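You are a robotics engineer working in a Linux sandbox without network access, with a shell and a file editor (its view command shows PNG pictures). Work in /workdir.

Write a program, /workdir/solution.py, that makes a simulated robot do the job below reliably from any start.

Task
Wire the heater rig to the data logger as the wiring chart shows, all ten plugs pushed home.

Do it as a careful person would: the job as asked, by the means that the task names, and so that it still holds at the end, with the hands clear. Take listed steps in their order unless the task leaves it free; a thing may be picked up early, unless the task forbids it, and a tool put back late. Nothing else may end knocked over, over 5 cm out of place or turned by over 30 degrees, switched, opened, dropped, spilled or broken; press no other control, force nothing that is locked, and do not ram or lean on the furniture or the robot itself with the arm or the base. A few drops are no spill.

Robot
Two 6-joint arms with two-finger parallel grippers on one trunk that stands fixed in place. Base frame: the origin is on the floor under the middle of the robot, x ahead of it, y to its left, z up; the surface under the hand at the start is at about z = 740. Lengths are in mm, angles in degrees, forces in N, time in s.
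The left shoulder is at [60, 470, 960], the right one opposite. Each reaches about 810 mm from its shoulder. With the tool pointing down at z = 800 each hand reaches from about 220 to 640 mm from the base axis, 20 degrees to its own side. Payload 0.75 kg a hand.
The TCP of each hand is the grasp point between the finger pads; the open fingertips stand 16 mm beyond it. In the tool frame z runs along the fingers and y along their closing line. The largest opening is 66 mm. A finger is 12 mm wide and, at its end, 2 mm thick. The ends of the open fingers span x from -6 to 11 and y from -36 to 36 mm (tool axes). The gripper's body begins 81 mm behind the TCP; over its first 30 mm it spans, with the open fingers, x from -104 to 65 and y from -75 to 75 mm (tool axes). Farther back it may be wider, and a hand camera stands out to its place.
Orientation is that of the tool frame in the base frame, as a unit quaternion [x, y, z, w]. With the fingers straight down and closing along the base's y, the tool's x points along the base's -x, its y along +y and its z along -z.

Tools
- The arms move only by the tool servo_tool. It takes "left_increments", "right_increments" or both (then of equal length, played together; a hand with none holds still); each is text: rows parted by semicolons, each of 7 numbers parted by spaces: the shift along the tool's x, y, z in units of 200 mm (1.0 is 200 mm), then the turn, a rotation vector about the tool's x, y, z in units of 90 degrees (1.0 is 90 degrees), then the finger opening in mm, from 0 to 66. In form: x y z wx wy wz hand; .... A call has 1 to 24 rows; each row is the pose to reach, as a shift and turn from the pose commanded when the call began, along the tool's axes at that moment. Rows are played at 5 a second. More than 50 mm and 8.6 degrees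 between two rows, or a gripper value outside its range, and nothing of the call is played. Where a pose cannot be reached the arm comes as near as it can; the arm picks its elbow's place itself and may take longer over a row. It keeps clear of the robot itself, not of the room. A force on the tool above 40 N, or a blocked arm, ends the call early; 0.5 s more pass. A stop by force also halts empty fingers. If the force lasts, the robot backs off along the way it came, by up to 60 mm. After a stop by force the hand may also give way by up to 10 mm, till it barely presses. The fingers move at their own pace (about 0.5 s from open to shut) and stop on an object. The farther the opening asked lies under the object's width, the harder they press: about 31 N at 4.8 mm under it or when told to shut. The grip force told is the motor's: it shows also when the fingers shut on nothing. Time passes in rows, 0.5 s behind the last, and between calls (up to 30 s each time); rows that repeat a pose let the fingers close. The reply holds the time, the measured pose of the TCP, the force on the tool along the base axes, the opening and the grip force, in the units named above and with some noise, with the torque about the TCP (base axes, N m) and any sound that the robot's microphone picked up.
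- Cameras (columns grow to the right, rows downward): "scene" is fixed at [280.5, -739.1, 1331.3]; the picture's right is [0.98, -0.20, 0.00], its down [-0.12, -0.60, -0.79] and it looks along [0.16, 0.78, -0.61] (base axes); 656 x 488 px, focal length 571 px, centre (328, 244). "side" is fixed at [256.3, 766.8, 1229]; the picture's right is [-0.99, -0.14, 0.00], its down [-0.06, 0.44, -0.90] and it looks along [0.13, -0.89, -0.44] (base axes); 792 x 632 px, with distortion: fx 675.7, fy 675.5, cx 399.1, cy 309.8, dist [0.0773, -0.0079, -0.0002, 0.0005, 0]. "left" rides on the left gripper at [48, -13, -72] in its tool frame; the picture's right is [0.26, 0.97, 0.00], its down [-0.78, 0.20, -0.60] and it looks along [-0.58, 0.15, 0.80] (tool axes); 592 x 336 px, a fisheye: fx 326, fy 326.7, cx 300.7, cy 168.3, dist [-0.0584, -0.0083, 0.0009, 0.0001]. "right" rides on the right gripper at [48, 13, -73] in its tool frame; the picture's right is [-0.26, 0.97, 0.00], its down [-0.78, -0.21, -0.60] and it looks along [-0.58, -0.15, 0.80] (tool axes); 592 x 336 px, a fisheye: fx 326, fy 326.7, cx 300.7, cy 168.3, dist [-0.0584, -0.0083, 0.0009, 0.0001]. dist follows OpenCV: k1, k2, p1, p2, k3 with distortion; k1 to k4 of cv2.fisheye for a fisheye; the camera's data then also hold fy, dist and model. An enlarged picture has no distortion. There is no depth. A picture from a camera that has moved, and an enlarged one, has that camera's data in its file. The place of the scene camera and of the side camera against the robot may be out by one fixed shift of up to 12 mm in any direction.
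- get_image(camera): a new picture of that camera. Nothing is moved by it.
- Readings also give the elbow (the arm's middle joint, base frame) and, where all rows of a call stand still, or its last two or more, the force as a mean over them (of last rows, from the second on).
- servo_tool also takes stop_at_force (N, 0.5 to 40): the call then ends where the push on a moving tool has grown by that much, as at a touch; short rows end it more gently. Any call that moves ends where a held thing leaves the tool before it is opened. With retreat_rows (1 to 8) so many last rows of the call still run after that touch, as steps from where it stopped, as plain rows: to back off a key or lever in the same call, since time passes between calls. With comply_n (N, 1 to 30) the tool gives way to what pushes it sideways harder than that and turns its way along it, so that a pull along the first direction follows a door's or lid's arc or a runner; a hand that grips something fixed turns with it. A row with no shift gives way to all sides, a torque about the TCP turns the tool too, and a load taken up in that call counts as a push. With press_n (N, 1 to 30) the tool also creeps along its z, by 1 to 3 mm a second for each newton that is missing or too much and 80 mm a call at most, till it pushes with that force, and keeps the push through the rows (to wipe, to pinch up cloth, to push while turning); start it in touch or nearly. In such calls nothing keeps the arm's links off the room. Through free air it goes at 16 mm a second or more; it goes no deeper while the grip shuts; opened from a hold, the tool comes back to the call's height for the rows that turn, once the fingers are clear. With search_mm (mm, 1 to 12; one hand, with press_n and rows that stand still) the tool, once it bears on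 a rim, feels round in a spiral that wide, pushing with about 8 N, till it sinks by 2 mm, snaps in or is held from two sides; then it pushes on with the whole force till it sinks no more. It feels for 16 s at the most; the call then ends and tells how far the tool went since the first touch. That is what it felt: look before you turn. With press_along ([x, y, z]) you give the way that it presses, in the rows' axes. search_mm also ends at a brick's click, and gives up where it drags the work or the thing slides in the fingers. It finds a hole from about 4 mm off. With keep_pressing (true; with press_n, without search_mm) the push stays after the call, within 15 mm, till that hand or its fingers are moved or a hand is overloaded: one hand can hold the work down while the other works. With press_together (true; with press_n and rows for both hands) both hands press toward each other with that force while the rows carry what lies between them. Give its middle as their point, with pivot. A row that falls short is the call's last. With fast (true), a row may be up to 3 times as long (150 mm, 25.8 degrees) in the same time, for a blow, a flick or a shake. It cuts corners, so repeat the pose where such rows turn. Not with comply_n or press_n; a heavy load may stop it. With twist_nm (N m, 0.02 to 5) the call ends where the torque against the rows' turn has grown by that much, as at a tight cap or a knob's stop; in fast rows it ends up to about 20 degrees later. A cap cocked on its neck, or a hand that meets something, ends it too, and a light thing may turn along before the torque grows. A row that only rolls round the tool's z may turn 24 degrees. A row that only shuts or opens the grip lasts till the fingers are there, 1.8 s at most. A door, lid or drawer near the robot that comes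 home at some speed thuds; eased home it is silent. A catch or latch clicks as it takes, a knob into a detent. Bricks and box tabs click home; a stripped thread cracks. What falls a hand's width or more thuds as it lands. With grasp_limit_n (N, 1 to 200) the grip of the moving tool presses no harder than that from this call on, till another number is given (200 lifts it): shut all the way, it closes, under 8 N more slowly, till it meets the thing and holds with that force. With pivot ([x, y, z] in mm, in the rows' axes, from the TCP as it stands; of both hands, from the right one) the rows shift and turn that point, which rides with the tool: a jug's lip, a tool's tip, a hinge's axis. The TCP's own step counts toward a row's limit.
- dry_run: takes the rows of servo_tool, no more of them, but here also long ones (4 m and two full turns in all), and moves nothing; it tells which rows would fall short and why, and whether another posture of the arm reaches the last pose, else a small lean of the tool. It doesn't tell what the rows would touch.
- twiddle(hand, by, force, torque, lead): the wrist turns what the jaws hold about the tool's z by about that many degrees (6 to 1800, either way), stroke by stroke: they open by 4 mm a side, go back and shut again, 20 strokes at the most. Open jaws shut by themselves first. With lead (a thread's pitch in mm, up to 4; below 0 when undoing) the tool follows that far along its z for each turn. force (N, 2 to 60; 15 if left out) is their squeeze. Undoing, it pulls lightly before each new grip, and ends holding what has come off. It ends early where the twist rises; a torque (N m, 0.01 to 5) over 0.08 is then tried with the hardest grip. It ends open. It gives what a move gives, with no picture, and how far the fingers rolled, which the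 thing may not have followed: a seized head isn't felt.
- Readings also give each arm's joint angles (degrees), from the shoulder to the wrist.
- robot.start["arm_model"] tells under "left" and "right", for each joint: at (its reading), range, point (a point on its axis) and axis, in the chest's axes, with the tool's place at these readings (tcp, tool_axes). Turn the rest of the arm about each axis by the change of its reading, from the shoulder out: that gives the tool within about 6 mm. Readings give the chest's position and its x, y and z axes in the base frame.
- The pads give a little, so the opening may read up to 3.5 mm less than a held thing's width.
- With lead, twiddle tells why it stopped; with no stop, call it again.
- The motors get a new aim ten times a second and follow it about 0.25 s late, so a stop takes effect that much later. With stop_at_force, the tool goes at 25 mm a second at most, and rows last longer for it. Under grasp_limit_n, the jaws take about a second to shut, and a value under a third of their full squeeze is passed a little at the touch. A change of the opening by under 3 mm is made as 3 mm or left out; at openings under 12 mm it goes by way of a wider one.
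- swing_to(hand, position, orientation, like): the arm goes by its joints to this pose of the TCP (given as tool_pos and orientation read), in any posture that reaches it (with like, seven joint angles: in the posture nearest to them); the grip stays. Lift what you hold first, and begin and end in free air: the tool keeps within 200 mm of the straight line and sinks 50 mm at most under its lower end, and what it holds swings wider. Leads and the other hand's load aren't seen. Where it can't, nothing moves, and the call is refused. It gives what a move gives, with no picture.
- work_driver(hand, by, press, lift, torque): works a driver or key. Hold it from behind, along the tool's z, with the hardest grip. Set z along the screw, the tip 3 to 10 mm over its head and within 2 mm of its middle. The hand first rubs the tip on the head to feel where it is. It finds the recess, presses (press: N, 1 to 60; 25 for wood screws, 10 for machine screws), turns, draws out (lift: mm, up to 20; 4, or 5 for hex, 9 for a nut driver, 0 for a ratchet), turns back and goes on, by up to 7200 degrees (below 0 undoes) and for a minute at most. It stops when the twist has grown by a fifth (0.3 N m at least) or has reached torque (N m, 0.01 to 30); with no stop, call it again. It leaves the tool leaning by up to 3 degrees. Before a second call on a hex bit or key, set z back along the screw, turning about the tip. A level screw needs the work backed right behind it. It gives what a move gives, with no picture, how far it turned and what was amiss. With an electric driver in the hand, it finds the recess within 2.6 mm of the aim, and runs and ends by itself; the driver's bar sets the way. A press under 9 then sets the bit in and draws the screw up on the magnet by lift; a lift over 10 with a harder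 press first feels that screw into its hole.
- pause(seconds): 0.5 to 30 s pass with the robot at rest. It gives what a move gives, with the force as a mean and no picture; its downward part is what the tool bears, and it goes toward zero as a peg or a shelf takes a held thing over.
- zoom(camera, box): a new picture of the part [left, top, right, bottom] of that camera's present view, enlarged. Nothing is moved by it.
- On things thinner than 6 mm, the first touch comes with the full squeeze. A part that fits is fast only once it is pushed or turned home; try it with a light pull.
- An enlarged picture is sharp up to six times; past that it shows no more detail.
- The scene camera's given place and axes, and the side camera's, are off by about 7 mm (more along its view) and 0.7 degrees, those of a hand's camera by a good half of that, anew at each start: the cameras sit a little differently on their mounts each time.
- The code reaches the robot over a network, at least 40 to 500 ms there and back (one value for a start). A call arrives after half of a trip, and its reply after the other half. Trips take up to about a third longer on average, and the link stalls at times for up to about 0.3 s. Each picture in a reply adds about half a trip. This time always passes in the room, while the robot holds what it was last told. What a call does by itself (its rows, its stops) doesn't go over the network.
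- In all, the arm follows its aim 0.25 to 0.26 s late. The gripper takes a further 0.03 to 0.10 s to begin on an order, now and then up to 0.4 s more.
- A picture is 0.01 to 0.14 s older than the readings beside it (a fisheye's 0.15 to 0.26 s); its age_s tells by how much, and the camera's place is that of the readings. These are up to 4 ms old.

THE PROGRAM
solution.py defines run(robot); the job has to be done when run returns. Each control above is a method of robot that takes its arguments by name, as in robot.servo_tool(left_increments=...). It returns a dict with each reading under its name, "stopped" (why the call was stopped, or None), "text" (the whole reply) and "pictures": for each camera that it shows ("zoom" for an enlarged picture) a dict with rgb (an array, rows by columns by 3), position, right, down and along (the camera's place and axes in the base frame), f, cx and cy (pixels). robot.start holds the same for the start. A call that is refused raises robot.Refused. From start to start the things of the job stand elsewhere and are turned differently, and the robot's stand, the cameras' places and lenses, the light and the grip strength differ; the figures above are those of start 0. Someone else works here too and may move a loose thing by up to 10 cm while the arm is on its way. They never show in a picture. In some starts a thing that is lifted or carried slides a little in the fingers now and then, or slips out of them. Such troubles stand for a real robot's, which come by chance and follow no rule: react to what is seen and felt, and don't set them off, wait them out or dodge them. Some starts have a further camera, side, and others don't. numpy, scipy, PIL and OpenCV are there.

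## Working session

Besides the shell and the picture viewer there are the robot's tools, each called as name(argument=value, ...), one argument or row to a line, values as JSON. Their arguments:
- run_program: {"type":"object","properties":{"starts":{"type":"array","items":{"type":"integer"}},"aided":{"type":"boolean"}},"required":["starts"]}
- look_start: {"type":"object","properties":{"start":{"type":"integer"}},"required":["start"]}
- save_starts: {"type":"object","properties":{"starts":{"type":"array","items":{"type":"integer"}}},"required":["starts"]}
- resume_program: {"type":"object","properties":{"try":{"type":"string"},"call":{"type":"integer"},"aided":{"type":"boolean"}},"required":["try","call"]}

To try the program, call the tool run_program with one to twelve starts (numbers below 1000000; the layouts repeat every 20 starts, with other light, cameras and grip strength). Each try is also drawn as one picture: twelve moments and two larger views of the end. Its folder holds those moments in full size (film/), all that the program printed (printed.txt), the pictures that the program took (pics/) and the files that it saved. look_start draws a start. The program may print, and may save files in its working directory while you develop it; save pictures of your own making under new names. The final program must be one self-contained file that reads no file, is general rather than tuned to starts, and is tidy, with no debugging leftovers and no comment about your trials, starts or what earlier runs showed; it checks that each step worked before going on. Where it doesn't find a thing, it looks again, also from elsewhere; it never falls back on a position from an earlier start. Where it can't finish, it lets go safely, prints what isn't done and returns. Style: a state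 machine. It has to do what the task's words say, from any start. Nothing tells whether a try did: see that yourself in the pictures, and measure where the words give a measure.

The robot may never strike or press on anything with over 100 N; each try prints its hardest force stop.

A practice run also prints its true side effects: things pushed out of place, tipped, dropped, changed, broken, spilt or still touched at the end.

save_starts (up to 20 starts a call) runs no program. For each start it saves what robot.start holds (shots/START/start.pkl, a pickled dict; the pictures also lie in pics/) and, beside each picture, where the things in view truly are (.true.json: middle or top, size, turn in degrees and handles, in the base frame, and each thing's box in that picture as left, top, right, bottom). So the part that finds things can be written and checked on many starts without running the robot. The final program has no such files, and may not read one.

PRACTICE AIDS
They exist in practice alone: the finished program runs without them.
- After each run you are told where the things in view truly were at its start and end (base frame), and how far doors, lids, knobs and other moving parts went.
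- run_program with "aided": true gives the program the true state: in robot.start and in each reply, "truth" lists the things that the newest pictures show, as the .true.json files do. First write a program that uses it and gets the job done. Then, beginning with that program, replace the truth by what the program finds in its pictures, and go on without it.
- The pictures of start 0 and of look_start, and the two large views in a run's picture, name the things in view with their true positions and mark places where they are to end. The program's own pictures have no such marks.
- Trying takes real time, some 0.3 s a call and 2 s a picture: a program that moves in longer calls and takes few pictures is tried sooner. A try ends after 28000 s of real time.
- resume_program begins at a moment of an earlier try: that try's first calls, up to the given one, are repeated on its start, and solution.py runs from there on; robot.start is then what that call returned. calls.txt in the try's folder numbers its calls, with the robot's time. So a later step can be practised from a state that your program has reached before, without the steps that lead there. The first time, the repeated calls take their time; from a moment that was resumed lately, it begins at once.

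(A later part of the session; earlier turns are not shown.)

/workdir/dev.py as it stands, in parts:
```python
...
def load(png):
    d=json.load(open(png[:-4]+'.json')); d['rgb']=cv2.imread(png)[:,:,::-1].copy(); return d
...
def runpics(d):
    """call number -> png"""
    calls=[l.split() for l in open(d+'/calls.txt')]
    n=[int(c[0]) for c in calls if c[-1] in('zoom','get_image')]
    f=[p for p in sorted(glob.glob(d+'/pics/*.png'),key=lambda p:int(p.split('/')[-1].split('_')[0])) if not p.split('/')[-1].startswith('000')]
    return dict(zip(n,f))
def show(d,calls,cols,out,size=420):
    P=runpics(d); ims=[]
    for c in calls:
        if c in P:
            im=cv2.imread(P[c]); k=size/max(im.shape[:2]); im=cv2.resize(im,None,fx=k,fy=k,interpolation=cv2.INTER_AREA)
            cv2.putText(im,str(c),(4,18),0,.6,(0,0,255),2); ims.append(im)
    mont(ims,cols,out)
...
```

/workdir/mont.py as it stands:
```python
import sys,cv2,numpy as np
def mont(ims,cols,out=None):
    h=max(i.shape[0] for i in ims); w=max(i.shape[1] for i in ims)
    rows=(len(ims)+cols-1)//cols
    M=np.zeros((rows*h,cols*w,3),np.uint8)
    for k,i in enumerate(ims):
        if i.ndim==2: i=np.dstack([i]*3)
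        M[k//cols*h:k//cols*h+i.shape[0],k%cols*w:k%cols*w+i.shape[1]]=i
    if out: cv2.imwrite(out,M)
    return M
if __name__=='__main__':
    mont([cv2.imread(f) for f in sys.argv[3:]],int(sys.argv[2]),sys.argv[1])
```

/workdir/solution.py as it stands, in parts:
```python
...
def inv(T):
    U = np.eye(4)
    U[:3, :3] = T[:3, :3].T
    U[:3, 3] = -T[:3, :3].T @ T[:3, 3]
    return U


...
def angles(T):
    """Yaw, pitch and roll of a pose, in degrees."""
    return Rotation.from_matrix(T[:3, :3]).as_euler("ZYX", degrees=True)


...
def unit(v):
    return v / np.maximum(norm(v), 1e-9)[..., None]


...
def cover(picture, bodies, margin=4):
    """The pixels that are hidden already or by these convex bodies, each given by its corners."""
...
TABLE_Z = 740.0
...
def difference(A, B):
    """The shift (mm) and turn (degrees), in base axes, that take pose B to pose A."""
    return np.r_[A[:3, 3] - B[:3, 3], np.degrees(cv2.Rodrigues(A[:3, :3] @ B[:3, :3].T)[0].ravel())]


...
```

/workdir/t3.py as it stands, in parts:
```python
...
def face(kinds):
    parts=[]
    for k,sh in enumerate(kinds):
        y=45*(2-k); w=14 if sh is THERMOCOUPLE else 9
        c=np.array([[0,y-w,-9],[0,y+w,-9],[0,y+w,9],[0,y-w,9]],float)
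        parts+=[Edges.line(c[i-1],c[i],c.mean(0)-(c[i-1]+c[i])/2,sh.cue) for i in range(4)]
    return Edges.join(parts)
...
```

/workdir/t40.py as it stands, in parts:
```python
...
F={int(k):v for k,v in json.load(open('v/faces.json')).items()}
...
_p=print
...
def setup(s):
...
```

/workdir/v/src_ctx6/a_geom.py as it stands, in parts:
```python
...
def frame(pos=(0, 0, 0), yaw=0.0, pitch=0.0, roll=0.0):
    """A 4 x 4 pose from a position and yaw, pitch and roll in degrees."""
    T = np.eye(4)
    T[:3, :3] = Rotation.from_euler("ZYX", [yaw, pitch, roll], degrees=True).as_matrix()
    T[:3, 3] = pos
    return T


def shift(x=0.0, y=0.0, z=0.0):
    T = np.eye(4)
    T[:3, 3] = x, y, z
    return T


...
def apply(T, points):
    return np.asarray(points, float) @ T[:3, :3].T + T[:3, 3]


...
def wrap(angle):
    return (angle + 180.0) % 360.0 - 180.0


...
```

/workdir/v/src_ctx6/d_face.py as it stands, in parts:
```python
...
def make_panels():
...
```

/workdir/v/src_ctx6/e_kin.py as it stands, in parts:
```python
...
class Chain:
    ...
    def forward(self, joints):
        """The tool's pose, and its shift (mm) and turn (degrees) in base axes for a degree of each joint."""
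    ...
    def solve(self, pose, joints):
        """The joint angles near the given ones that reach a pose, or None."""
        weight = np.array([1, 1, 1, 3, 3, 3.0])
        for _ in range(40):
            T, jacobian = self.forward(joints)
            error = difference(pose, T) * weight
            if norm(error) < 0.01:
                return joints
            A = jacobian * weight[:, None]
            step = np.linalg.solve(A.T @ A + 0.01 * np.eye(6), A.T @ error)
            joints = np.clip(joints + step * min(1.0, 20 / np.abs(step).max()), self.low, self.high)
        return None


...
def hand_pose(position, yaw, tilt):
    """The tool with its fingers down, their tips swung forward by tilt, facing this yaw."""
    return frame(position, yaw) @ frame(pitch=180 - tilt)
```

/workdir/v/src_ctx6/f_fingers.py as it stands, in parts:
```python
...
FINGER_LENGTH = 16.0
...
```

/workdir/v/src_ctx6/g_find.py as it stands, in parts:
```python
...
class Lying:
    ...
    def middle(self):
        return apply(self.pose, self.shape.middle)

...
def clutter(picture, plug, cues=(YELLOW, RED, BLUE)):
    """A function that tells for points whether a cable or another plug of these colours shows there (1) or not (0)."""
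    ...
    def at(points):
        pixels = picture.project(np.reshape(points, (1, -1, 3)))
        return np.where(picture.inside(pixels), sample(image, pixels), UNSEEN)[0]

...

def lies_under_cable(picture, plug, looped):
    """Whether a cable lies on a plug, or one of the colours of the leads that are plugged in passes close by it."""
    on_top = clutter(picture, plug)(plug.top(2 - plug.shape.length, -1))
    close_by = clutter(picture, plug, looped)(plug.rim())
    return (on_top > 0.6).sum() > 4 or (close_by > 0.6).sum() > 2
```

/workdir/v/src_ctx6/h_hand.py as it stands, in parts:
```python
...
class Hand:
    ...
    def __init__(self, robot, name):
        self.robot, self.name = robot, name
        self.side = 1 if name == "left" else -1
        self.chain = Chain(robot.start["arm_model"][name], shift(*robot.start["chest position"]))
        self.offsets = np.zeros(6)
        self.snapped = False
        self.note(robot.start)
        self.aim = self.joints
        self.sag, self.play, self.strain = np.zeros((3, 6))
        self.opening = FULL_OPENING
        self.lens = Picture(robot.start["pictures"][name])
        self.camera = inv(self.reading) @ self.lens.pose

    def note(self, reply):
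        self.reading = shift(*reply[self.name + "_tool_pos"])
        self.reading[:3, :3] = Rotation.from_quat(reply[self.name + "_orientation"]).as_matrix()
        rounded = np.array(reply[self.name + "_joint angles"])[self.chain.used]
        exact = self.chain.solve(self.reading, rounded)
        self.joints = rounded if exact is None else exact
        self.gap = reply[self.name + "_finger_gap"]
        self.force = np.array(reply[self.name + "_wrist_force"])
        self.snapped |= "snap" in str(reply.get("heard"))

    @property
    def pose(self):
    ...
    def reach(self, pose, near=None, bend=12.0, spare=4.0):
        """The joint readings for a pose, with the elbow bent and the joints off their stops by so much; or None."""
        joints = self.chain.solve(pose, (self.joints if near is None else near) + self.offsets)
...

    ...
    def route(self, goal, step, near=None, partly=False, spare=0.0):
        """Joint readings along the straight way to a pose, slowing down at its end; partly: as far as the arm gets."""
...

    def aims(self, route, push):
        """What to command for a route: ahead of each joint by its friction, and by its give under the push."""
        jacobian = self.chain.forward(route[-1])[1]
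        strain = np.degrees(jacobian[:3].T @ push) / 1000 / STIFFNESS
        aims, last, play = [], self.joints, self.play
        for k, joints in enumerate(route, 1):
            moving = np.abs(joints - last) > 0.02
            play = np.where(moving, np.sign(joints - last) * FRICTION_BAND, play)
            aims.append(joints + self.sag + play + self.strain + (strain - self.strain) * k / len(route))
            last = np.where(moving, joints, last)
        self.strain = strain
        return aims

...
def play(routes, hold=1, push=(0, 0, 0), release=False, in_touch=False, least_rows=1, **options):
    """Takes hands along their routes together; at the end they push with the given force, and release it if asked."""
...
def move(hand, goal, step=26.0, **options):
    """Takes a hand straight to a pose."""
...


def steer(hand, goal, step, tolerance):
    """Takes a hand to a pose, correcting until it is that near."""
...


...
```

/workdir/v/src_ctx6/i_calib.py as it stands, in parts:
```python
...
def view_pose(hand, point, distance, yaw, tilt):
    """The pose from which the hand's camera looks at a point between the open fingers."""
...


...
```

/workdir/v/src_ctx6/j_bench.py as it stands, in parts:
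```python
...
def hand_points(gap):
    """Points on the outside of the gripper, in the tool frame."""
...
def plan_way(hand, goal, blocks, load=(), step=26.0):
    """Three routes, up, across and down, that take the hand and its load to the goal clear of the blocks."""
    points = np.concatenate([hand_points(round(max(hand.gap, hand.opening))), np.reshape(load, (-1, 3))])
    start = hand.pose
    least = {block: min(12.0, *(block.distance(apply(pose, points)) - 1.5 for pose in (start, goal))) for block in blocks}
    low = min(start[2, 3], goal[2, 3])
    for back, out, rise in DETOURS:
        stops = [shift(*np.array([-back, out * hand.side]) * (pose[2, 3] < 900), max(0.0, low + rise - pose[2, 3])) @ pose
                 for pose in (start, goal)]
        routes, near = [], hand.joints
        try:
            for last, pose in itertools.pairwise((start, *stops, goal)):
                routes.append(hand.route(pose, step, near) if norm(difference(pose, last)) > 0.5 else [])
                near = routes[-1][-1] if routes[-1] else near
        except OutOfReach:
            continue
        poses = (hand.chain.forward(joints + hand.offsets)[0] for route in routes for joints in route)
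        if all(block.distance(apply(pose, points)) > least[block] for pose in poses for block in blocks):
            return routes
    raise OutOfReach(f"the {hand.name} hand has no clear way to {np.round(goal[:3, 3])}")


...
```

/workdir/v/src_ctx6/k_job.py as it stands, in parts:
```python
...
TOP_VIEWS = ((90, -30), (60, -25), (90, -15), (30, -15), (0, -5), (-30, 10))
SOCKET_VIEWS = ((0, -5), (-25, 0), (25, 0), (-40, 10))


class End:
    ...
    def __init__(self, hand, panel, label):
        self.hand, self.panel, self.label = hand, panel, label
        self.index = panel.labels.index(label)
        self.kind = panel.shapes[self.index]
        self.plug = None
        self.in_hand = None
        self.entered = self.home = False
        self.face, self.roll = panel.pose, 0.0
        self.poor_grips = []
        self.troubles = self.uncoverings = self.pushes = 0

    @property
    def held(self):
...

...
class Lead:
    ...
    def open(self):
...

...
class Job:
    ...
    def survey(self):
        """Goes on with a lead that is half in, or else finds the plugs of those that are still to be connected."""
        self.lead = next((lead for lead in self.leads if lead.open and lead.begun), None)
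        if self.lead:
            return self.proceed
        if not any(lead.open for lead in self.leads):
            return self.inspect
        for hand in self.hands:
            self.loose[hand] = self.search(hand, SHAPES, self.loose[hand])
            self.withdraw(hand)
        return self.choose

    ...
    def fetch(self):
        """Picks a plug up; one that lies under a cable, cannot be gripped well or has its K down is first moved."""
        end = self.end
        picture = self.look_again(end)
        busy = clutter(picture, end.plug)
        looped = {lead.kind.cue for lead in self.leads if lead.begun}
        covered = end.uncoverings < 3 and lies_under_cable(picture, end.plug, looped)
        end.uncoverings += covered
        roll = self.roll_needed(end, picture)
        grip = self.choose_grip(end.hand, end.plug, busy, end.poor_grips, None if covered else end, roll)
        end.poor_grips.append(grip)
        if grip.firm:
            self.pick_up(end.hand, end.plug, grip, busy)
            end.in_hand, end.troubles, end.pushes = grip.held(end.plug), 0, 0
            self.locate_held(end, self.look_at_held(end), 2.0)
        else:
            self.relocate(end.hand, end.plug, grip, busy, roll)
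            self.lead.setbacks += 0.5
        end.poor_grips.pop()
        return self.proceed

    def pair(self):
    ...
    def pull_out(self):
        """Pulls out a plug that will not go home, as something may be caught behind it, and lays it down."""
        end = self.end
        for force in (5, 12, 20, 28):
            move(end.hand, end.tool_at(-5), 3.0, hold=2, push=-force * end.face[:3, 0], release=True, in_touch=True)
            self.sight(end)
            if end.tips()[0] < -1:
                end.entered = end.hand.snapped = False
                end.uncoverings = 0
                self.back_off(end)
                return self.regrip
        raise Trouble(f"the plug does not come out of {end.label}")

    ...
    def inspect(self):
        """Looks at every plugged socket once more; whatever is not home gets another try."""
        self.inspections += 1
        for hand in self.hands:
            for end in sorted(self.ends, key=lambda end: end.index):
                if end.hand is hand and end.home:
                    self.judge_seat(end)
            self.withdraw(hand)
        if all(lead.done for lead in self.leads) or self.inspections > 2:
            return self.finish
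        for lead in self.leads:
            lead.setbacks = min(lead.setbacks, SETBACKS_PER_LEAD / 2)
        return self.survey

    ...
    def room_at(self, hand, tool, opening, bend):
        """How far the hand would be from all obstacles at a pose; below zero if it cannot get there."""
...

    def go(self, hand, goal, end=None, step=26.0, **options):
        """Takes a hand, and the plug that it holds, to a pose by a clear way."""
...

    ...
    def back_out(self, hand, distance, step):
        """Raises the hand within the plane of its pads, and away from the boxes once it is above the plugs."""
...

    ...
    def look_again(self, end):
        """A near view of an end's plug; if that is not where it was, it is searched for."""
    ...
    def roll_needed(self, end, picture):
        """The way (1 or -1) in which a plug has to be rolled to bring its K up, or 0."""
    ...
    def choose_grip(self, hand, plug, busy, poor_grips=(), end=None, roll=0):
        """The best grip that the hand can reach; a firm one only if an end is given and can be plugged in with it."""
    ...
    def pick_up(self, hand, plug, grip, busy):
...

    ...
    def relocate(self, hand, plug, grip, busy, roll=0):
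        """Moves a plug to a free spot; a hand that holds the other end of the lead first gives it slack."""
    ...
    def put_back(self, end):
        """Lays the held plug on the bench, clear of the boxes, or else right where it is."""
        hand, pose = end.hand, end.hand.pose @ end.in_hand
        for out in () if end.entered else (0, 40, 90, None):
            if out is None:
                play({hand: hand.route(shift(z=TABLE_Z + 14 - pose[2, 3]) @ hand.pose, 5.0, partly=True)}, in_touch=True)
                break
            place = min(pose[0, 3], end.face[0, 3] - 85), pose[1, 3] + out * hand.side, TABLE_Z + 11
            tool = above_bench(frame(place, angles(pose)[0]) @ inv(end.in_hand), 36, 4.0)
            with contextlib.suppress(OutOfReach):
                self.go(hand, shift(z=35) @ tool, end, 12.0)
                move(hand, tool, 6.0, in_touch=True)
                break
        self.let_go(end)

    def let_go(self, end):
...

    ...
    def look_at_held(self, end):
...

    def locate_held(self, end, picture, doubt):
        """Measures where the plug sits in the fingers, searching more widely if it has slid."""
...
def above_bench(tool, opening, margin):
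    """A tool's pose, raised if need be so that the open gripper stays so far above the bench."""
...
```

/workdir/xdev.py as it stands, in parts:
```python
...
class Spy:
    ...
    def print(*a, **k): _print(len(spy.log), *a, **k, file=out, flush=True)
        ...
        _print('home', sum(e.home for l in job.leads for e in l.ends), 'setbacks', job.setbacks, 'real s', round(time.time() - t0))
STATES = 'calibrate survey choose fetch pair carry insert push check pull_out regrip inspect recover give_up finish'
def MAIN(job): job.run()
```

View /workdir/v/a.png

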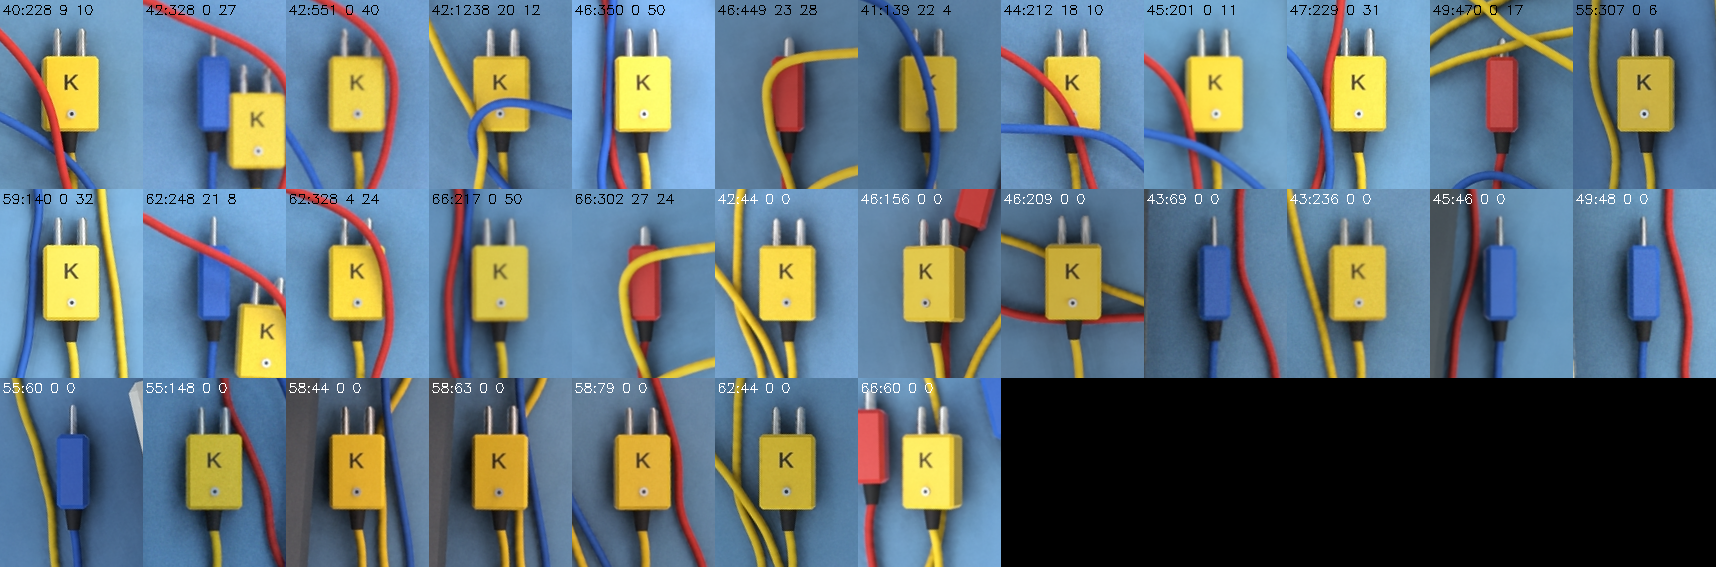

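View /workdir/v/b.png

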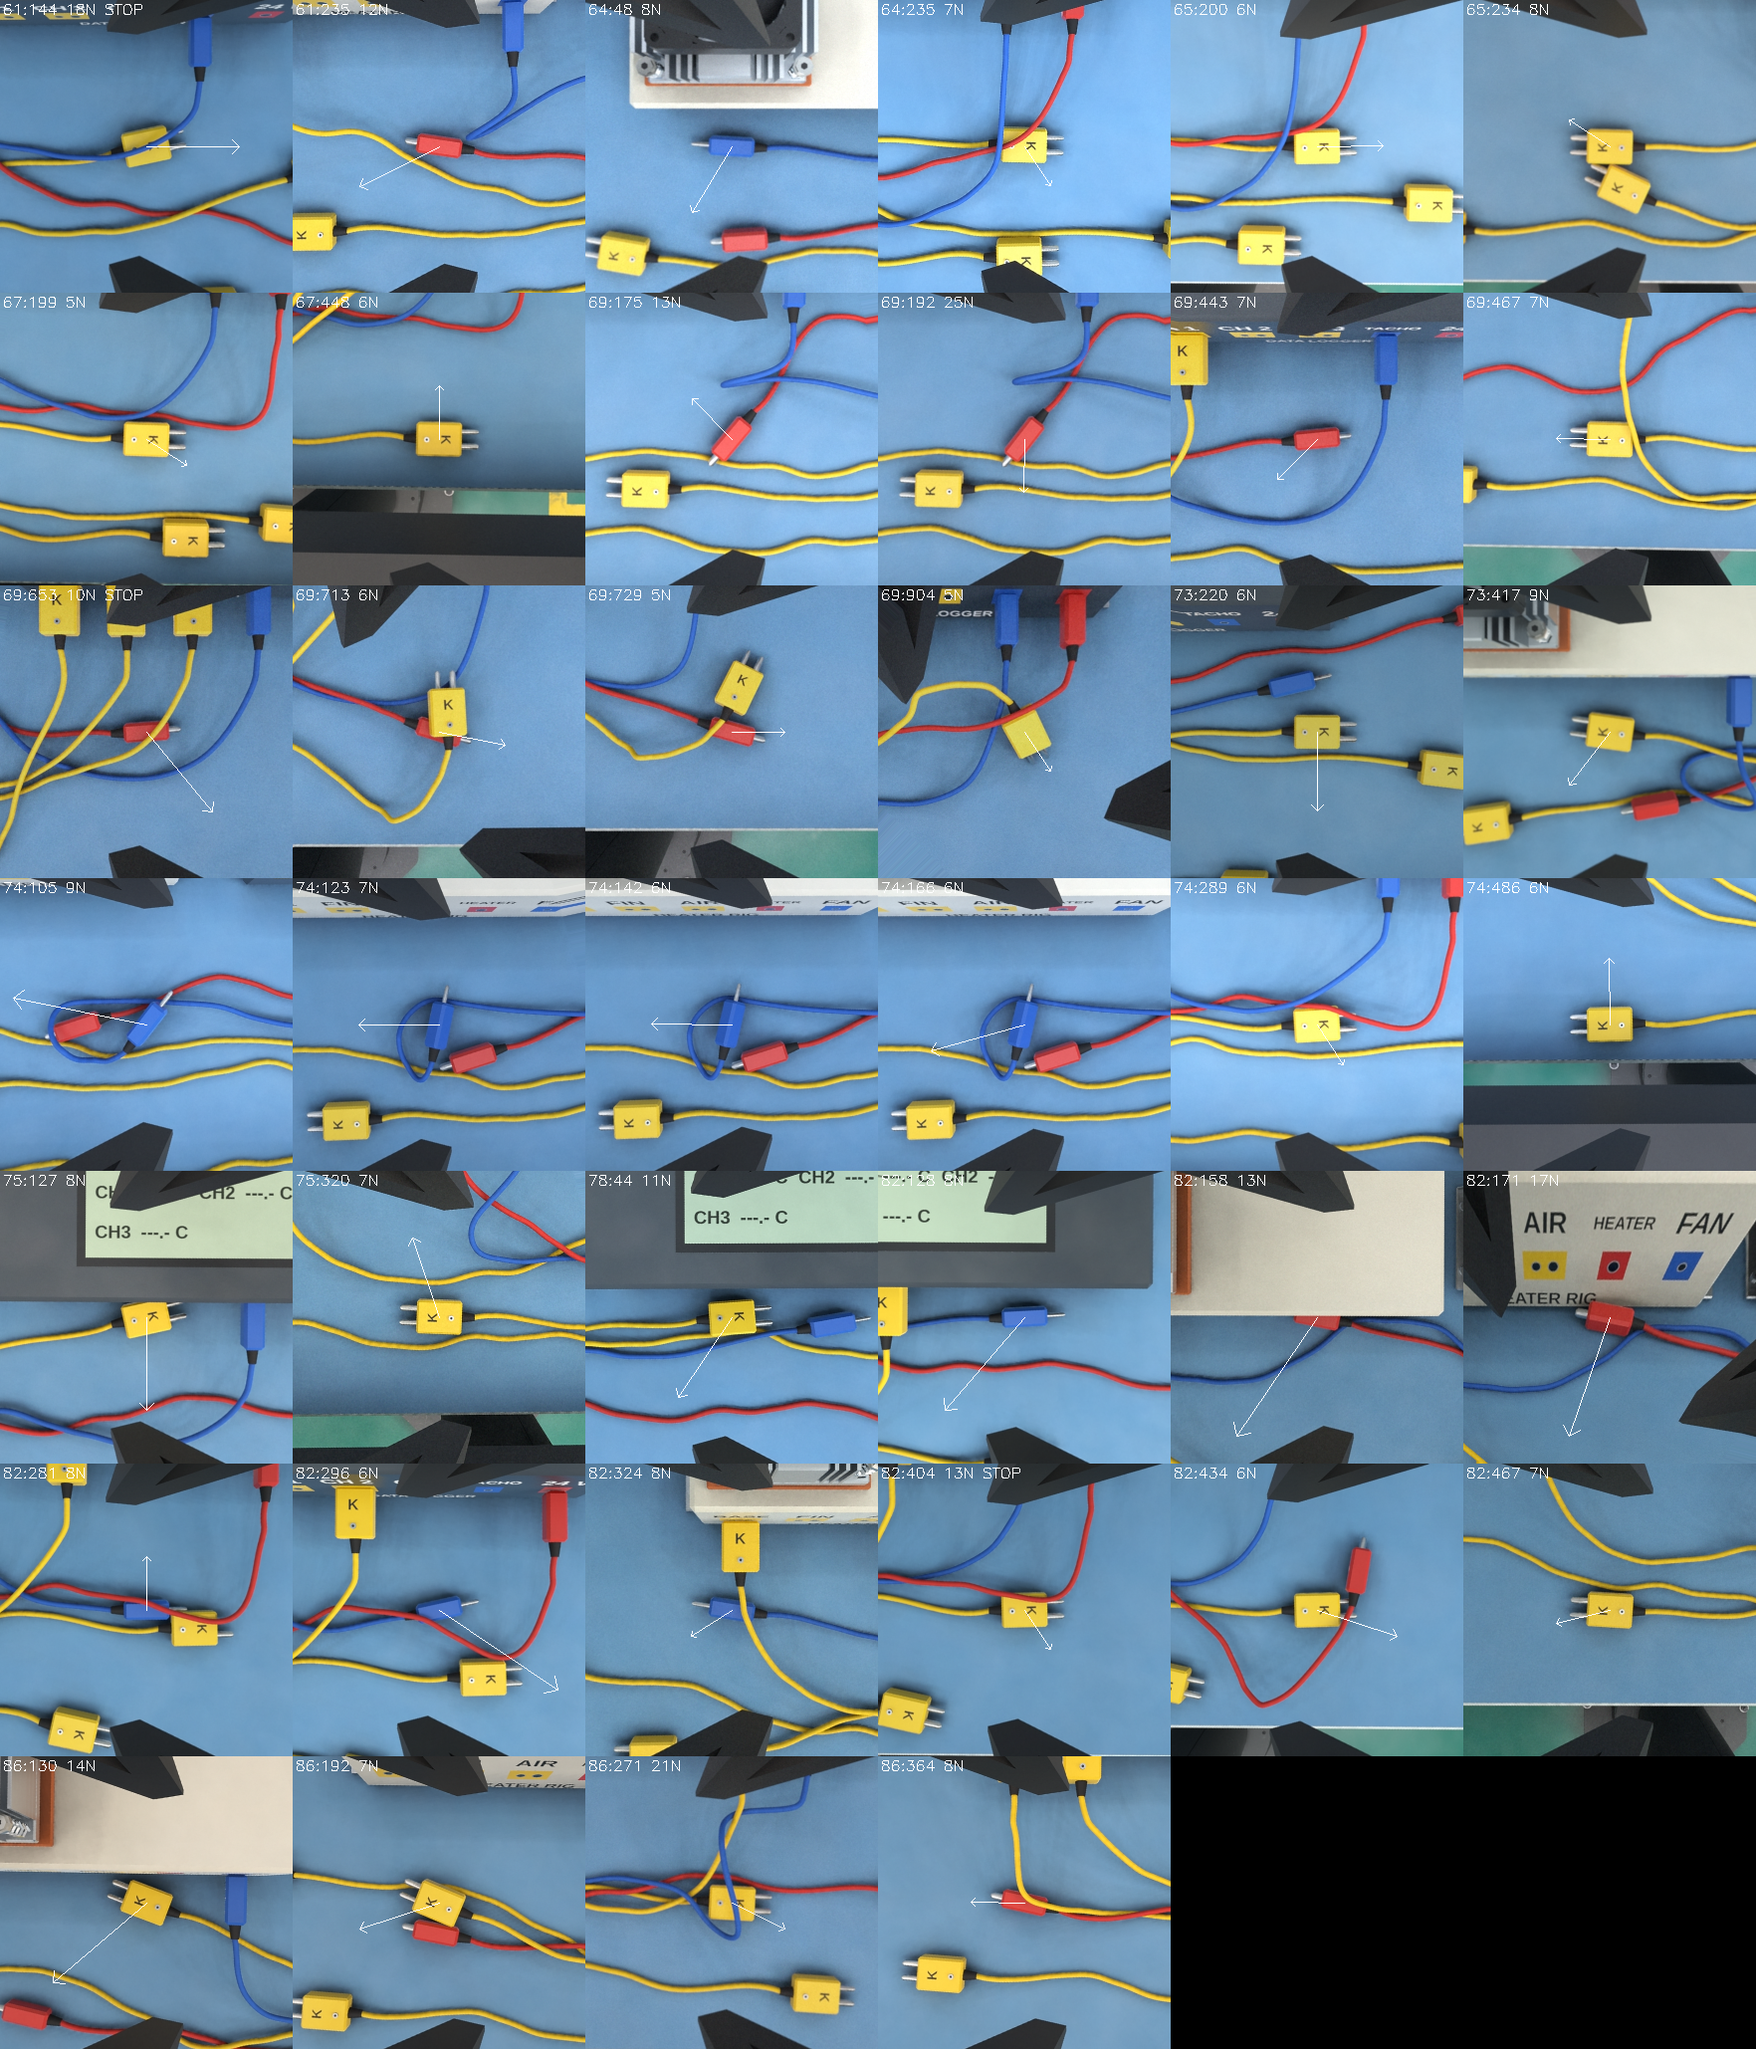

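```bash
cd /workdir && python - <<'EOF'
import re
def sub(f,a,b,n=1):
    s=open(f).read(); assert s.count(a)==n,(f,a,s.count(a)); open(f,'w').write(s.replace(a,b))
# A: last joint wraps in the solver; ways turn the way round that the wrist allows
sub('src/e_kin.py','''        """The joint angles near the given ones that reach a pose, or None."""''','''        """The joint angles near the given ones that reach a pose, or None; the last joint may turn right round."""''')
sub('src/e_kin.py','''            joints = np.clip(joints + step * min(1.0, 20 / np.abs(step).max()), self.low, self.high)
''','''            joints = joints + step * min(1.0, 20 / np.abs(step).max())
            joints = np.r_[np.clip(joints, self.low, self.high)[:-1], wrap(joints[-1])]
''')
sub('src/h_hand.py','''    def aims(self, route, push):''','''    def turning_route(self, goal, step, near):
        """A straight route on which the hand turns the way round that its wrist allows, though that be the longer one."""
        joints = self.reach(goal, near, 3.0, 0.0)
        if joints is None or np.abs(joints - near).max() < 120:
            return self.route(goal, step, near)
        start, halfway = (self.chain.forward(posture + self.offsets)[0] for posture in (near, (near + joints) / 2))
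        halfway[:3, 3] = (start[:3, 3] + goal[:3, 3]) / 2
        first = self.route(halfway, step, near)
        return first + self.route(goal, step, first[-1])

    def aims(self, route, push):''')
sub('src/j_bench.py','''routes.append(hand.route(pose, step, near) if''','''routes.append(hand.turning_route(pose, step, near) if''')
EOF
cat > t48.py <<'EOF'
# does the solver find the same posture from the view postures as from many seeds?
import sys; sys.argv=['x']
exec(open('t40.py').read())
job,plugs,cables=setup(17); rng=np.random.default_rng(0)
for h in job.hands:
    bad=ok=noway=0; seeds=[np.r_[h.chain.at[:5],j] for j in (-120,-40,40,120)]
    for k in range(150):
        p=np.array([rng.uniform(250,520),h.side*rng.uniform(0,380),760])
        v=h.reach(view_pose(h,p-[0,0,13],270,90*h.side,-30),seeds[2],20)
        if v is None: continue
        h.joints=v
        goal=hand_pose(p,rng.uniform(-180,180),rng.uniform(-15,25))@frame(pitch=0,roll=rng.uniform(-20,20))
        a=h.reach(goal,bend=25); B=[b for s in seeds if (b:=h.reach(goal,s,25)) is not None]
        if (a is None)!=(not B) or B and abs(B[0]-a).max()>1: bad+=1; _p('  ',p.round(),a,B[:1])
        elif a is not None:
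            try:
                R=plan_way(h,shift(z=45)@goal,[]); ok+=1
                low=min(apply(h.chain.forward(j)[0],hand_points(66))[:,2].min() for r in R for j in r)
                if low<765: _p('low',low)
            except OutOfReach: noway+=1; _p('noway',p.round(),v.round(),a.round())
    _p(h.name,ok,bad,noway)
EOF
export OMP_NUM_THREADS=1 OPENBLAS_NUM_THREADS=1; python t48.py
```

```text
   [315. 337. 760.] [ 36.23  17.92 137.38 148.48 -25.05 145.48] [array([ 36.25,  17.94, 137.37, -31.51,  25.05, -34.52])]
   [255. 220. 760.] None [array([ 42.27,  18.85, 145.59, -61.95, -17.66,  -1.49])]
   [305. 356. 760.] [ 32.77  14.09 147.63 117.96 -12.13 126.24] [array([ 32.79,  14.1 , 147.63, -62.02,  12.13, -53.75])]
left 122 3 0
   [ 251. -253.  760.] None [array([ 57.  ,  16.81, 140.41, -39.7 ,  19.38,  -2.29])]
   [ 284. -324.  760.] [ 43.25  14.53 147.31 117.17 -15.42 168.77] [array([ 43.24,  14.53, 147.3 , -62.77,  15.43, -11.29])]
right 126 2 0
```

```bash
cd /workdir && python - <<'EOF'
def sub(f,a,b,n=1):
    s=open(f).read(); assert s.count(a)==n,(f,a,s.count(a)); open(f,'w').write(s.replace(a,b))
f='src/g_find.py'
s=open(f).read(); i=s.index('def lies_under_cable')
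open(f,'w').write(s[:i]+'''def cable_over(picture, plug, looped):
    """The points at which a cable lies on a plug, or one of the looped colours passes close by it."""
    top, rim = plug.top(2 - plug.shape.length, -1), plug.rim()
    on_top, close_by = top[clutter(picture, plug)(top) > 0.6], rim[clutter(picture, plug, looped)(rim) > 0.6]
    return np.concatenate([on_top, close_by]) if len(on_top) > 4 or len(close_by) > 2 else np.empty((0, 3))
''')
f='src/k_job.py'
sub(f,'''        """Picks a plug up; one that lies under a cable, cannot be gripped well or has its K down is first moved."""
        end = self.end
        picture = self.look_again(end)
        busy = clutter(picture, end.plug)
        looped = {lead.kind.cue for lead in self.leads if lead.begun}
        covered = end.uncoverings < 3 and lies_under_cable(picture, end.plug, looped)
        end.uncoverings += covered
        roll = self.roll_needed(end, picture)
        grip = self.choose_grip(end.hand, end.plug, busy, end.poor_grips, None if covered else end, roll)
        end.poor_grips.append(grip)
        if grip.firm:
            self.pick_up(end.hand, end.plug, grip, busy)
            end.in_hand, end.troubles, end.pushes = grip.held(end.plug), 0, 0
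            self.locate_held(end, self.look_at_held(end), 2.0)
        else:
            self.relocate(end.hand, end.plug, grip, busy, roll)
            self.lead.setbacks += 0.5
        end.poor_grips.pop()
        return self.proceed
''','''        """Picks a plug up; one that cannot be gripped well or has its K down is first moved."""
        end = self.end
        picture = self.look_again(end)
        looped = {lead.kind.cue for lead in self.leads if lead.begun and not end.brushings}
        end.cover = cable_over(picture, end.plug, looped)
        if len(end.cover) and end.brushings < len(BRUSH_WAYS):
            return self.brush
        busy = clutter(picture, end.plug)
        roll = self.roll_needed(end, picture)
        grip = self.choose_grip(end.hand, end.plug, busy, end.poor_grips, end, roll)
        end.poor_grips.append(grip)
        if grip.firm:
            self.pick_up(end.hand, end.plug, grip, busy)
            end.in_hand, end.troubles, end.pushes = grip.held(end.plug), 0, 0
            self.locate_held(end, self.look_at_held(end), 2.0)
        else:
            self.relocate(end.hand, end.plug, grip, busy, roll)
            self.lead.setbacks += 0.5
        end.poor_grips, end.brushings = [], 0
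        return self.proceed

    def brush(self):
        """Sweeps a cable off a plug with the shut fingers, toward the inside of its loop, where it has slack."""
        end, hand, plug = self.end, self.end.hand, self.end.plug
        way = unit(np.array([*BRUSH_WAYS[end.brushings], 0]) * [1, hand.side, 1])
        end.brushings += 1
        centre = np.r_[end.cover.mean(0)[:2], apply(plug.pose, plug.shape.corners)[:, 2].max() + 1.0]
        first, last = ((end.cover - centre) @ way).min() - 18, ((plug.rim() - centre) @ way).max() + 22
        for reach, tilt, yaw in itertools.product(np.arange(last, 0, -8), (0, 20), (45, 0, 90)):
            stroke = [hand_pose(centre + along * way, yaw * hand.side, tilt) @ shift(-3.2, 0, -FINGER_LENGTH)
                      for along in (first, reach)]
            start, stop = (above_bench(tool, 0, centre[2] - TABLE_Z) for tool in stroke)
            if all(self.room_at(hand, tool, 0, 25) > 5 for tool in (start, stop)):
                print("brush", centre, way, round(first), round(reach), round(last), tilt, yaw)
                hand.opening = 0
                self.go(hand, shift(z=35) @ start)
                steer(hand, start, 7.0, 1.2)
                move(hand, stop, 6.0, in_touch=True, stop_at_force=18)
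                print("swept", difference(stop, hand.pose)[:3], hand.force)
                self.back_out(hand, 50.0, 12.0)
                break
        return self.fetch
''')
sub(f,'''        self.poor_grips = []
        self.troubles = self.uncoverings = self.pushes = 0
''','''        self.poor_grips, self.cover = [], ()
        self.troubles = self.brushings = self.pushes = 0
''')
sub(f,'''                end.uncoverings = 0
''','')
sub(f,'''SOCKET_VIEWS = ((0, -5), (-25, 0), (25, 0), (-40, 10))
''','''SOCKET_VIEWS = ((0, -5), (-25, 0), (25, 0), (-40, 10))
BRUSH_WAYS = ((1, -1), (1, 0), (0, -1))
''')
# D
sub('src/h_hand.py','''        self.snapped = False
        self.note''','''        self.snapped = self.popped = False
        self.note''')
sub('src/h_hand.py','''        self.snapped |= "snap" in str(reply.get("heard"))
''','''        self.snapped |= "snap" in str(reply.get("heard"))
        self.popped |= "pop" in str(reply.get("heard"))
''')
sub(f,'''        if not any(lead.open for lead in self.leads):
            return self.inspect
''','''        if any(hand.popped for hand in self.hands) or not any(lead.open for lead in self.leads):
            return self.inspect
''')
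sub(f,'''        """Looks at every plugged socket once more; whatever is not home gets another try."""
        self.inspections += 1
        for hand in self.hands:
''','''        """Looks at every plugged socket, at the end or after a pop was heard; whatever is not home gets another try."""
        self.inspections += not any(lead.open for lead in self.leads)
        for hand in self.hands:
            hand.popped = False
''')
sub(f,'''        """Lays the held plug on the bench, clear of the boxes, or else right where it is."""
        hand, pose = end.hand, end.hand.pose @ end.in_hand
        for out in () if end.entered else (0, 40, 90, None):
            if out is None:
                play({hand: hand.route(shift(z=TABLE_Z + 14 - pose[2, 3]) @ hand.pose, 5.0, partly=True)}, in_touch=True)
                break
            place = min(pose[0, 3], end.face[0, 3] - 85), pose[1, 3] + out * hand.side, TABLE_Z + 11
            tool = above_bench(frame(place, angles(pose)[0]) @ inv(end.in_hand), 36, 4.0)
            with contextlib.suppress(OutOfReach):
                self.go(hand, shift(z=35) @ tool, end, 12.0)
                move(hand, tool, 6.0, in_touch=True)
                break
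        self.let_go(end)
''','''        """Lets go of the held plug, in its socket if it has entered, or else on the bench."""
        if not end.entered:
            self.lower(end)
        self.let_go(end)

    def lower(self, end):
        """Brings the held plug down to the bench, clear of the boxes, or else right where it is."""
        hand, pose = end.hand, end.hand.pose @ end.in_hand
        for out in (0, 40, 90):
            place = min(pose[0, 3], end.face[0, 3] - 85), pose[1, 3] + out * hand.side, TABLE_Z + 11
            tool = above_bench(frame(place, angles(pose)[0]) @ inv(end.in_hand), 36, 4.0)
            with contextlib.suppress(OutOfReach):
                self.go(hand, shift(z=35) @ tool, end, 12.0)
                return move(hand, tool, 6.0, in_touch=True)
        play({hand: hand.route(shift(z=TABLE_Z + 14 - pose[2, 3]) @ hand.pose, 5.0, partly=True)}, in_touch=True)
''')
sub('xdev.py',"choose fetch pair","choose fetch brush pair")
EOF
grep -n '"heard"\|heard' runs/016_start82/printed.txt | head; python - <<'EOF'
import pickle
s,l=pickle.load(open('/workdir/runs/016_start82/log.pkl','rb'))
print([(i,r.get('heard')) for i,(n,k,r) in enumerate(l) if r.get('heard') and 'click' not in str(r.get('heard'))])
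s,l=pickle.load(open('/workdir/runs/016_start69/log.pkl','rb'))
print([(i,r.get('heard')) for i,(n,k,r) in enumerate(l) if r.get('heard') and 'click' not in str(r.get('heard'))])
EOF
sed -n 1,40p src/f_fingers.py | head -20; cat src/*.py xdev.py x8.py > solution.py
```

```text
[(86, 'snap'), (107, 'snap'), (243, 'snap'), (266, 'snap'), (366, 'snap'), (389, 'snap'), (428, 'pop'), (509, 'snap'), (532, 'snap'), (584, 'snap'), (605, 'snap'), (673, 'snap')]
[(87, 'snap'), (110, 'snap'), (401, 'snap'), (424, 'snap'), (520, 'snap'), (541, 'snap'), (597, 'snap'), (620, 'snap'), (662, 'pop'), (778, 'snap'), (801, 'snap')]


# ---------------------------------------------------------------- the fingers

FINGER_LENGTH = 16.0


def finger_lines(gap, side):
    """A fingertip's corners (far, near, outer) in the tool frame, and the ways its far and outer edges run back."""
    far, near = np.array([[-1.8, side * gap / 2, FINGER_LENGTH], [8.2, side * gap / 2, FINGER_LENGTH]])
    return far, near, near + [0, side * 1.8, 0], np.array([-0.354, side * 0.098, -1]), np.array([0.192, side * 0.459, -1])


def finger_edges(gap):
    parts = []
    for side in (1, -1):
        far, near, outer, far_edge, outer_edge = finger_lines(gap, side)
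        parts += [Edges.line(far, far + 38 * far_edge, [1, side, 0], DARK, 1.3, 2.0),
                  Edges.line(outer, outer + 23 * outer_edge, [-1, 0, 0], DARK, 1.0, 2.0),
                  Edges.line(near, far, [0, side, -0.3], DARK, 0.6, 0.8)]
```

run_program(
  starts=[17],
)

```text
start 17: the program ran to its end; ended at 157 s after 88 calls; force stops 0; side effects: none; picture: runs/019_start17/film.png
truly, at the start (base frame, mm): thermocouple lead middle [329.0, 13.0, 742.0]; thermocouple plug middle [320.0, 263.0, 746.0], turned 2.0 degrees; thermocouple plug middle [338.0, -236.0, 746.0], turned -178.0 degrees; thermocouple lead middle [372.0, -119.0, 742.0]; thermocouple plug middle [383.0, 130.0, 746.0], turned -2.0 degrees; thermocouple plug middle [364.0, -368.0, 746.0], turned 178.0 degrees; thermocouple lead middle [417.0, 5.0, 742.0]; thermocouple plug middle [429.0, 255.0, 746.0], turned -3.0 degrees; thermocouple plug middle [404.0, -243.0, 746.0], turned 177.0 degrees; heater lead middle [532.0, -186.0, 742.0]; heater plug middle [510.0, 61.0, 746.0], turned 5.0 degrees; heater plug middle [554.0, -433.0, 746.0], turned -175.0 degrees; fan lead middle [481.0, 53.0, 742.0]; fan plug middle [467.0, 302.0, 746.0], turned 3.0 degrees; fan plug middle [498.0, -197.0, 746.0], turned -177.0 degrees
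truly, at the end (base frame, mm): thermocouple lead middle [329.0, 13.0, 742.0]; thermocouple plug middle [320.0, 263.0, 746.0], turned 2.0 degrees; thermocouple plug middle [338.0, -236.0, 746.0], turned -178.0 degrees; thermocouple lead middle [372.0, -119.0, 742.0]; thermocouple plug middle [383.0, 130.0, 746.0], turned -2.0 degrees; thermocouple plug middle [364.0, -368.0, 746.0], turned 178.0 degrees; thermocouple lead middle [417.0, 5.0, 742.0]; thermocouple plug middle [429.0, 255.0, 746.0], turned -3.0 degrees; thermocouple plug middle [404.0, -243.0, 746.0], turned 177.0 degrees; heater lead middle [480.0, -149.0, 745.0]; heater plug middle [510.0, 61.0, 746.0], turned 5.0 degrees; heater plug middle [316.0, -199.0, 749.0], turned 76.0 degrees; fan lead middle [481.0, 53.0, 742.0]; fan plug middle [467.0, 302.0, 746.0], turned 3.0 degrees; fan plug middle [498.0, -197.0, 746.0], turned -177.0 degrees; antistatic foam pad middle [370.0, -720.0, 810.0]
home 0 setbacks 0 real s 153
```

```bash
cd /workdir && tail -22 runs/019_start17/trace.txt | cut -c1-170; python - <<'EOF'
from dev import *
d='runs/019_start17'; P=runpics(d); show(d,[c for c in P if c>54],5,'v/a.png',380)
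EOF
```

```text
0 == calibrate 0 0 
34 == survey 44 3 
44   loose [('y', 427, 251, 746, 87, 1.41), ('y', 381, 126, 747, 89, 1.37), ('y', 319, 259, 748, 93, 1.37), ('r', 508, 58, 747, 95, 1.27), ('b', 466, 297, 747, 94, 1.4)]
44   loose [('y', 399, -245, 746, -94, 1.34), ('y', 335, -237, 748, -88, 1.34), ('y', 360, -370, 746, -91, 1.3), ('r', 550, -434, 746, -84, 1.19), ('b', 493, -197, 748, -
50 near 0.83 [ 0.1  2.2 -0.9  4.1  0.   0.1]
54 down -0.3 [ 0.3 -0.2 -0.3] [-5.8  0.4  1.9]
58 -15 4 [ 515.1 -430.2  767.9] [-0.6 -3.9 -3.3] [ 7.7  1.  -3.5] 12.8
60 -30 8 [ 479.1 -418.9  769.8] [-2.  -7.9 -5.2] [ 8.2  3.  -3.8] 12.8
62 -45 12 [ 448.6 -399.8  772.4] [-6.8 -9.8 -7.7] [10.6  6.  -4.1] 12.8
64 -60 16 [ 423.4 -372.8  776.1] [-11.8 -10.3 -11.4] [13.8  6.  -5.3] 12.8
66 -75 20 [ 406.5 -343.   777.9] [-17.9  -5.7 -13.3] [17.7  5.9 -5.5] 12.8
68 -90 24 [ 395.9 -311.6  776.4] [-20.7   3.1 -11.7] [14.  -0.4 -2.7] 12.8
70 -100 30 [ 395.4 -287.8  776.2] [-26.5   8.2 -11.5] [12.4 -4.2 -1.1] 12.8
72 -100 42 [ 386.9 -284.2  778.5] [-29.9   5.5 -13.8] [20.6  0.2 -2.1] 12.8
74 -100 54 [ 376.7 -280.6  778.7] [-31.7   2.8 -14.1] [24.8  1.9 -3.9] 12.8
76 -100 66 [ 367.9 -279.8  779.6] [-34.8   2.9 -15. ] [26.8  2.2 -2.2] 12.8
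78 -100 80 [ 363.5 -278.5  783. ] [-44.4   2.7 -18.4] [32.8  4.7 -3.1] 12.9
80 -110 95 [ 353.2 -244.6  779.8] [-42.5  10.2 -15.1] [22.3 -5.4 -3.2] 12.9
82 -115 110 [ 309.6 -205.1  772.2] [-7.  -4.7 -7.6] [0.2 0.4 1.6] 12.9
```

View /workdir/v/a.png

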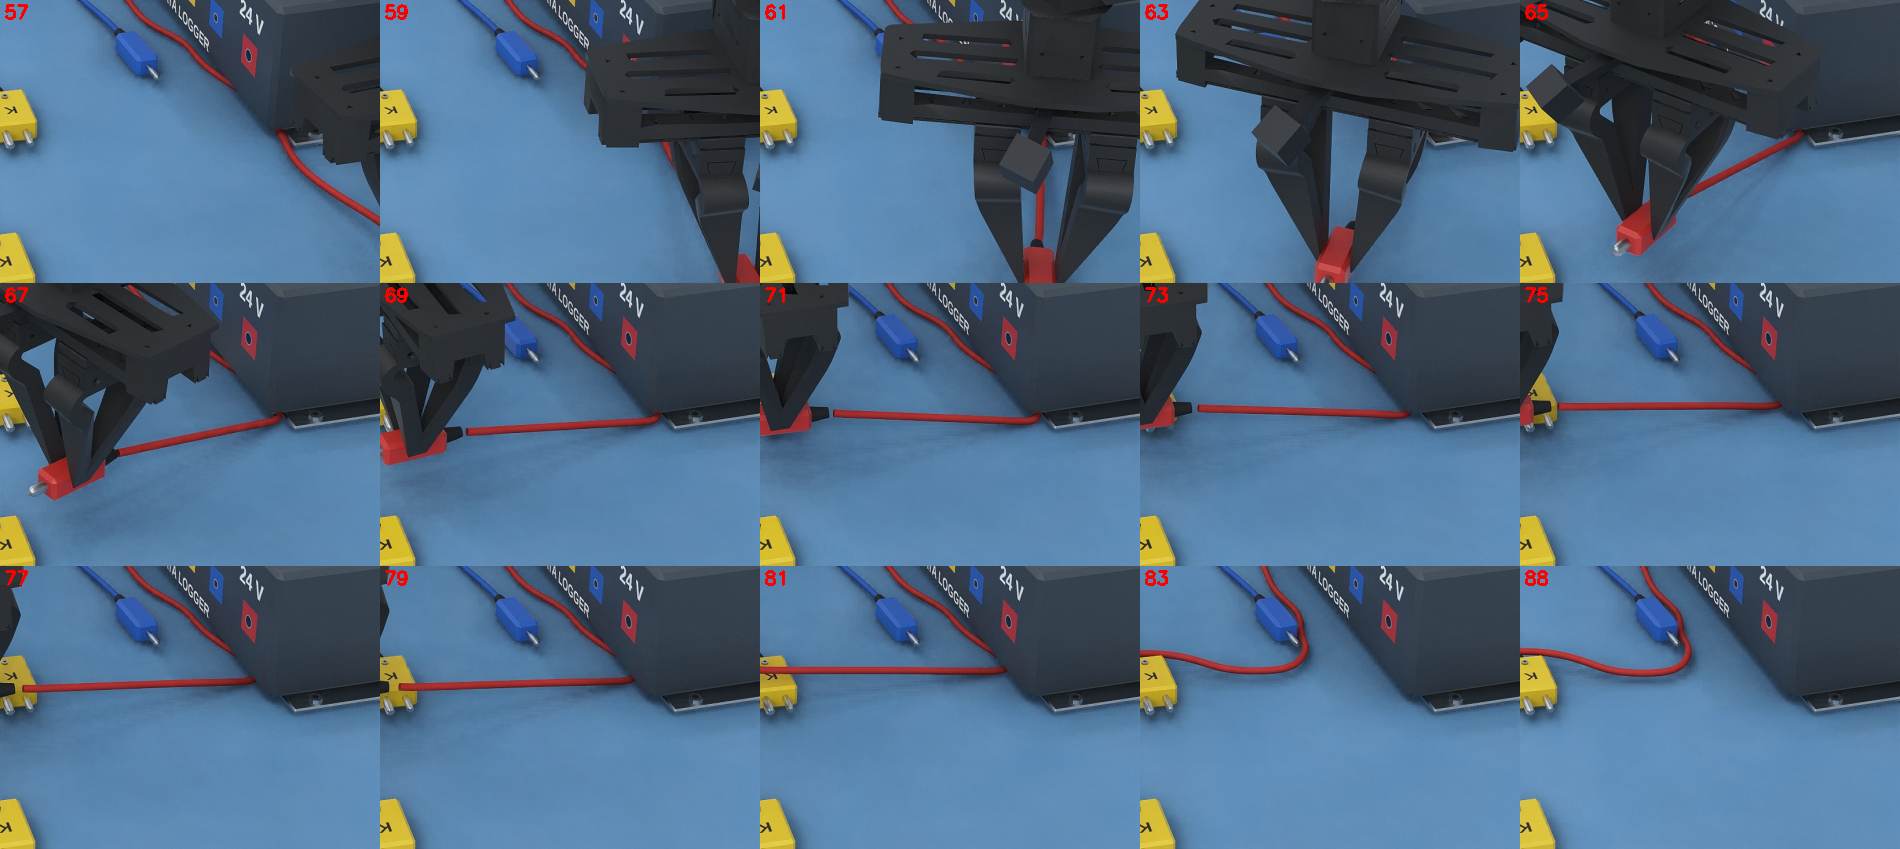

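```bash
cd /workdir && cat > t49.py <<'EOF'
import sys; sys.argv=['x']
exec(open('t40.py').read())
for s in range(20):
    job,plugs,cables=setup(s); x,y=F[s]
    _p(s,F[s],[(p.kind.name[0],round(p.middle[0]-x),round(p.middle[1]-y+145),round(angles(p.pose)[0])) for p in plugs if p.middle[0]-x>-32])
_p([q.blocks for q in make_panels()])
EOF
export OMP_NUM_THREADS=1 OPENBLAS_NUM_THREADS=1; python t49.py; grep -n "blocks" src/d_face.py
```

```text
0 [538, 120] []
1 [488, 70] [('b', -8, 328, 86)]
2 [538, 120] [('r', -10, 93, 79), ('b', -25, -194, -87)]
3 [538, 120] [('r', -29, -351, -82), ('b', -31, -164, -88)]
4 [538, 120] [('b', -29, 210, 87)]
5 [538, 120] [('r', 2, -330, -84), ('b', -27, -206, -85)]
6 [538, 70] [('y', -20, 121, 74)]
7 [438, 120] []
8 [488, 120] []
9 [488, 120] [('b', -3, 349, 86)]
10 [538, 120] []
11 [538, 120] []
12 [538, 70] []
13 [438, 70] [('r', 14, -374, -77)]
14 [438, 120] [('b', 18, 352, 81)]
15 [438, 120] [('y', -17, -118, -77), ('r', -11, 144, 77)]
16 [538, 120] []
17 [538, 120] [('r', -28, 86, 95), ('r', 16, -408, -85)]
18 [488, 120] [('y', -25, -114, -86), ('b', -31, -189, -81)]
19 [488, 70] [('b', -16, 237, 70), ('b', -22, -249, -82)]
[array([[[   0., -120.,  -40.],
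        [ 110.,  120.,   46.]],

       [[   4., -130.,  -40.],
        [ 110.,  130.,  -32.]],

       [[  10.,   35.,   40.],
        [  90.,  115.,  100.]]]), array([[[   0., -120.,  -40.],
        [ 110.,  120.,   46.]],

       [[   4., -130.,  -40.],
        [ 110.,  130.,  -32.]]])]
29:    def __init__(self, name, sockets, blocks):
31:        self.blocks = np.array(blocks, float)
```

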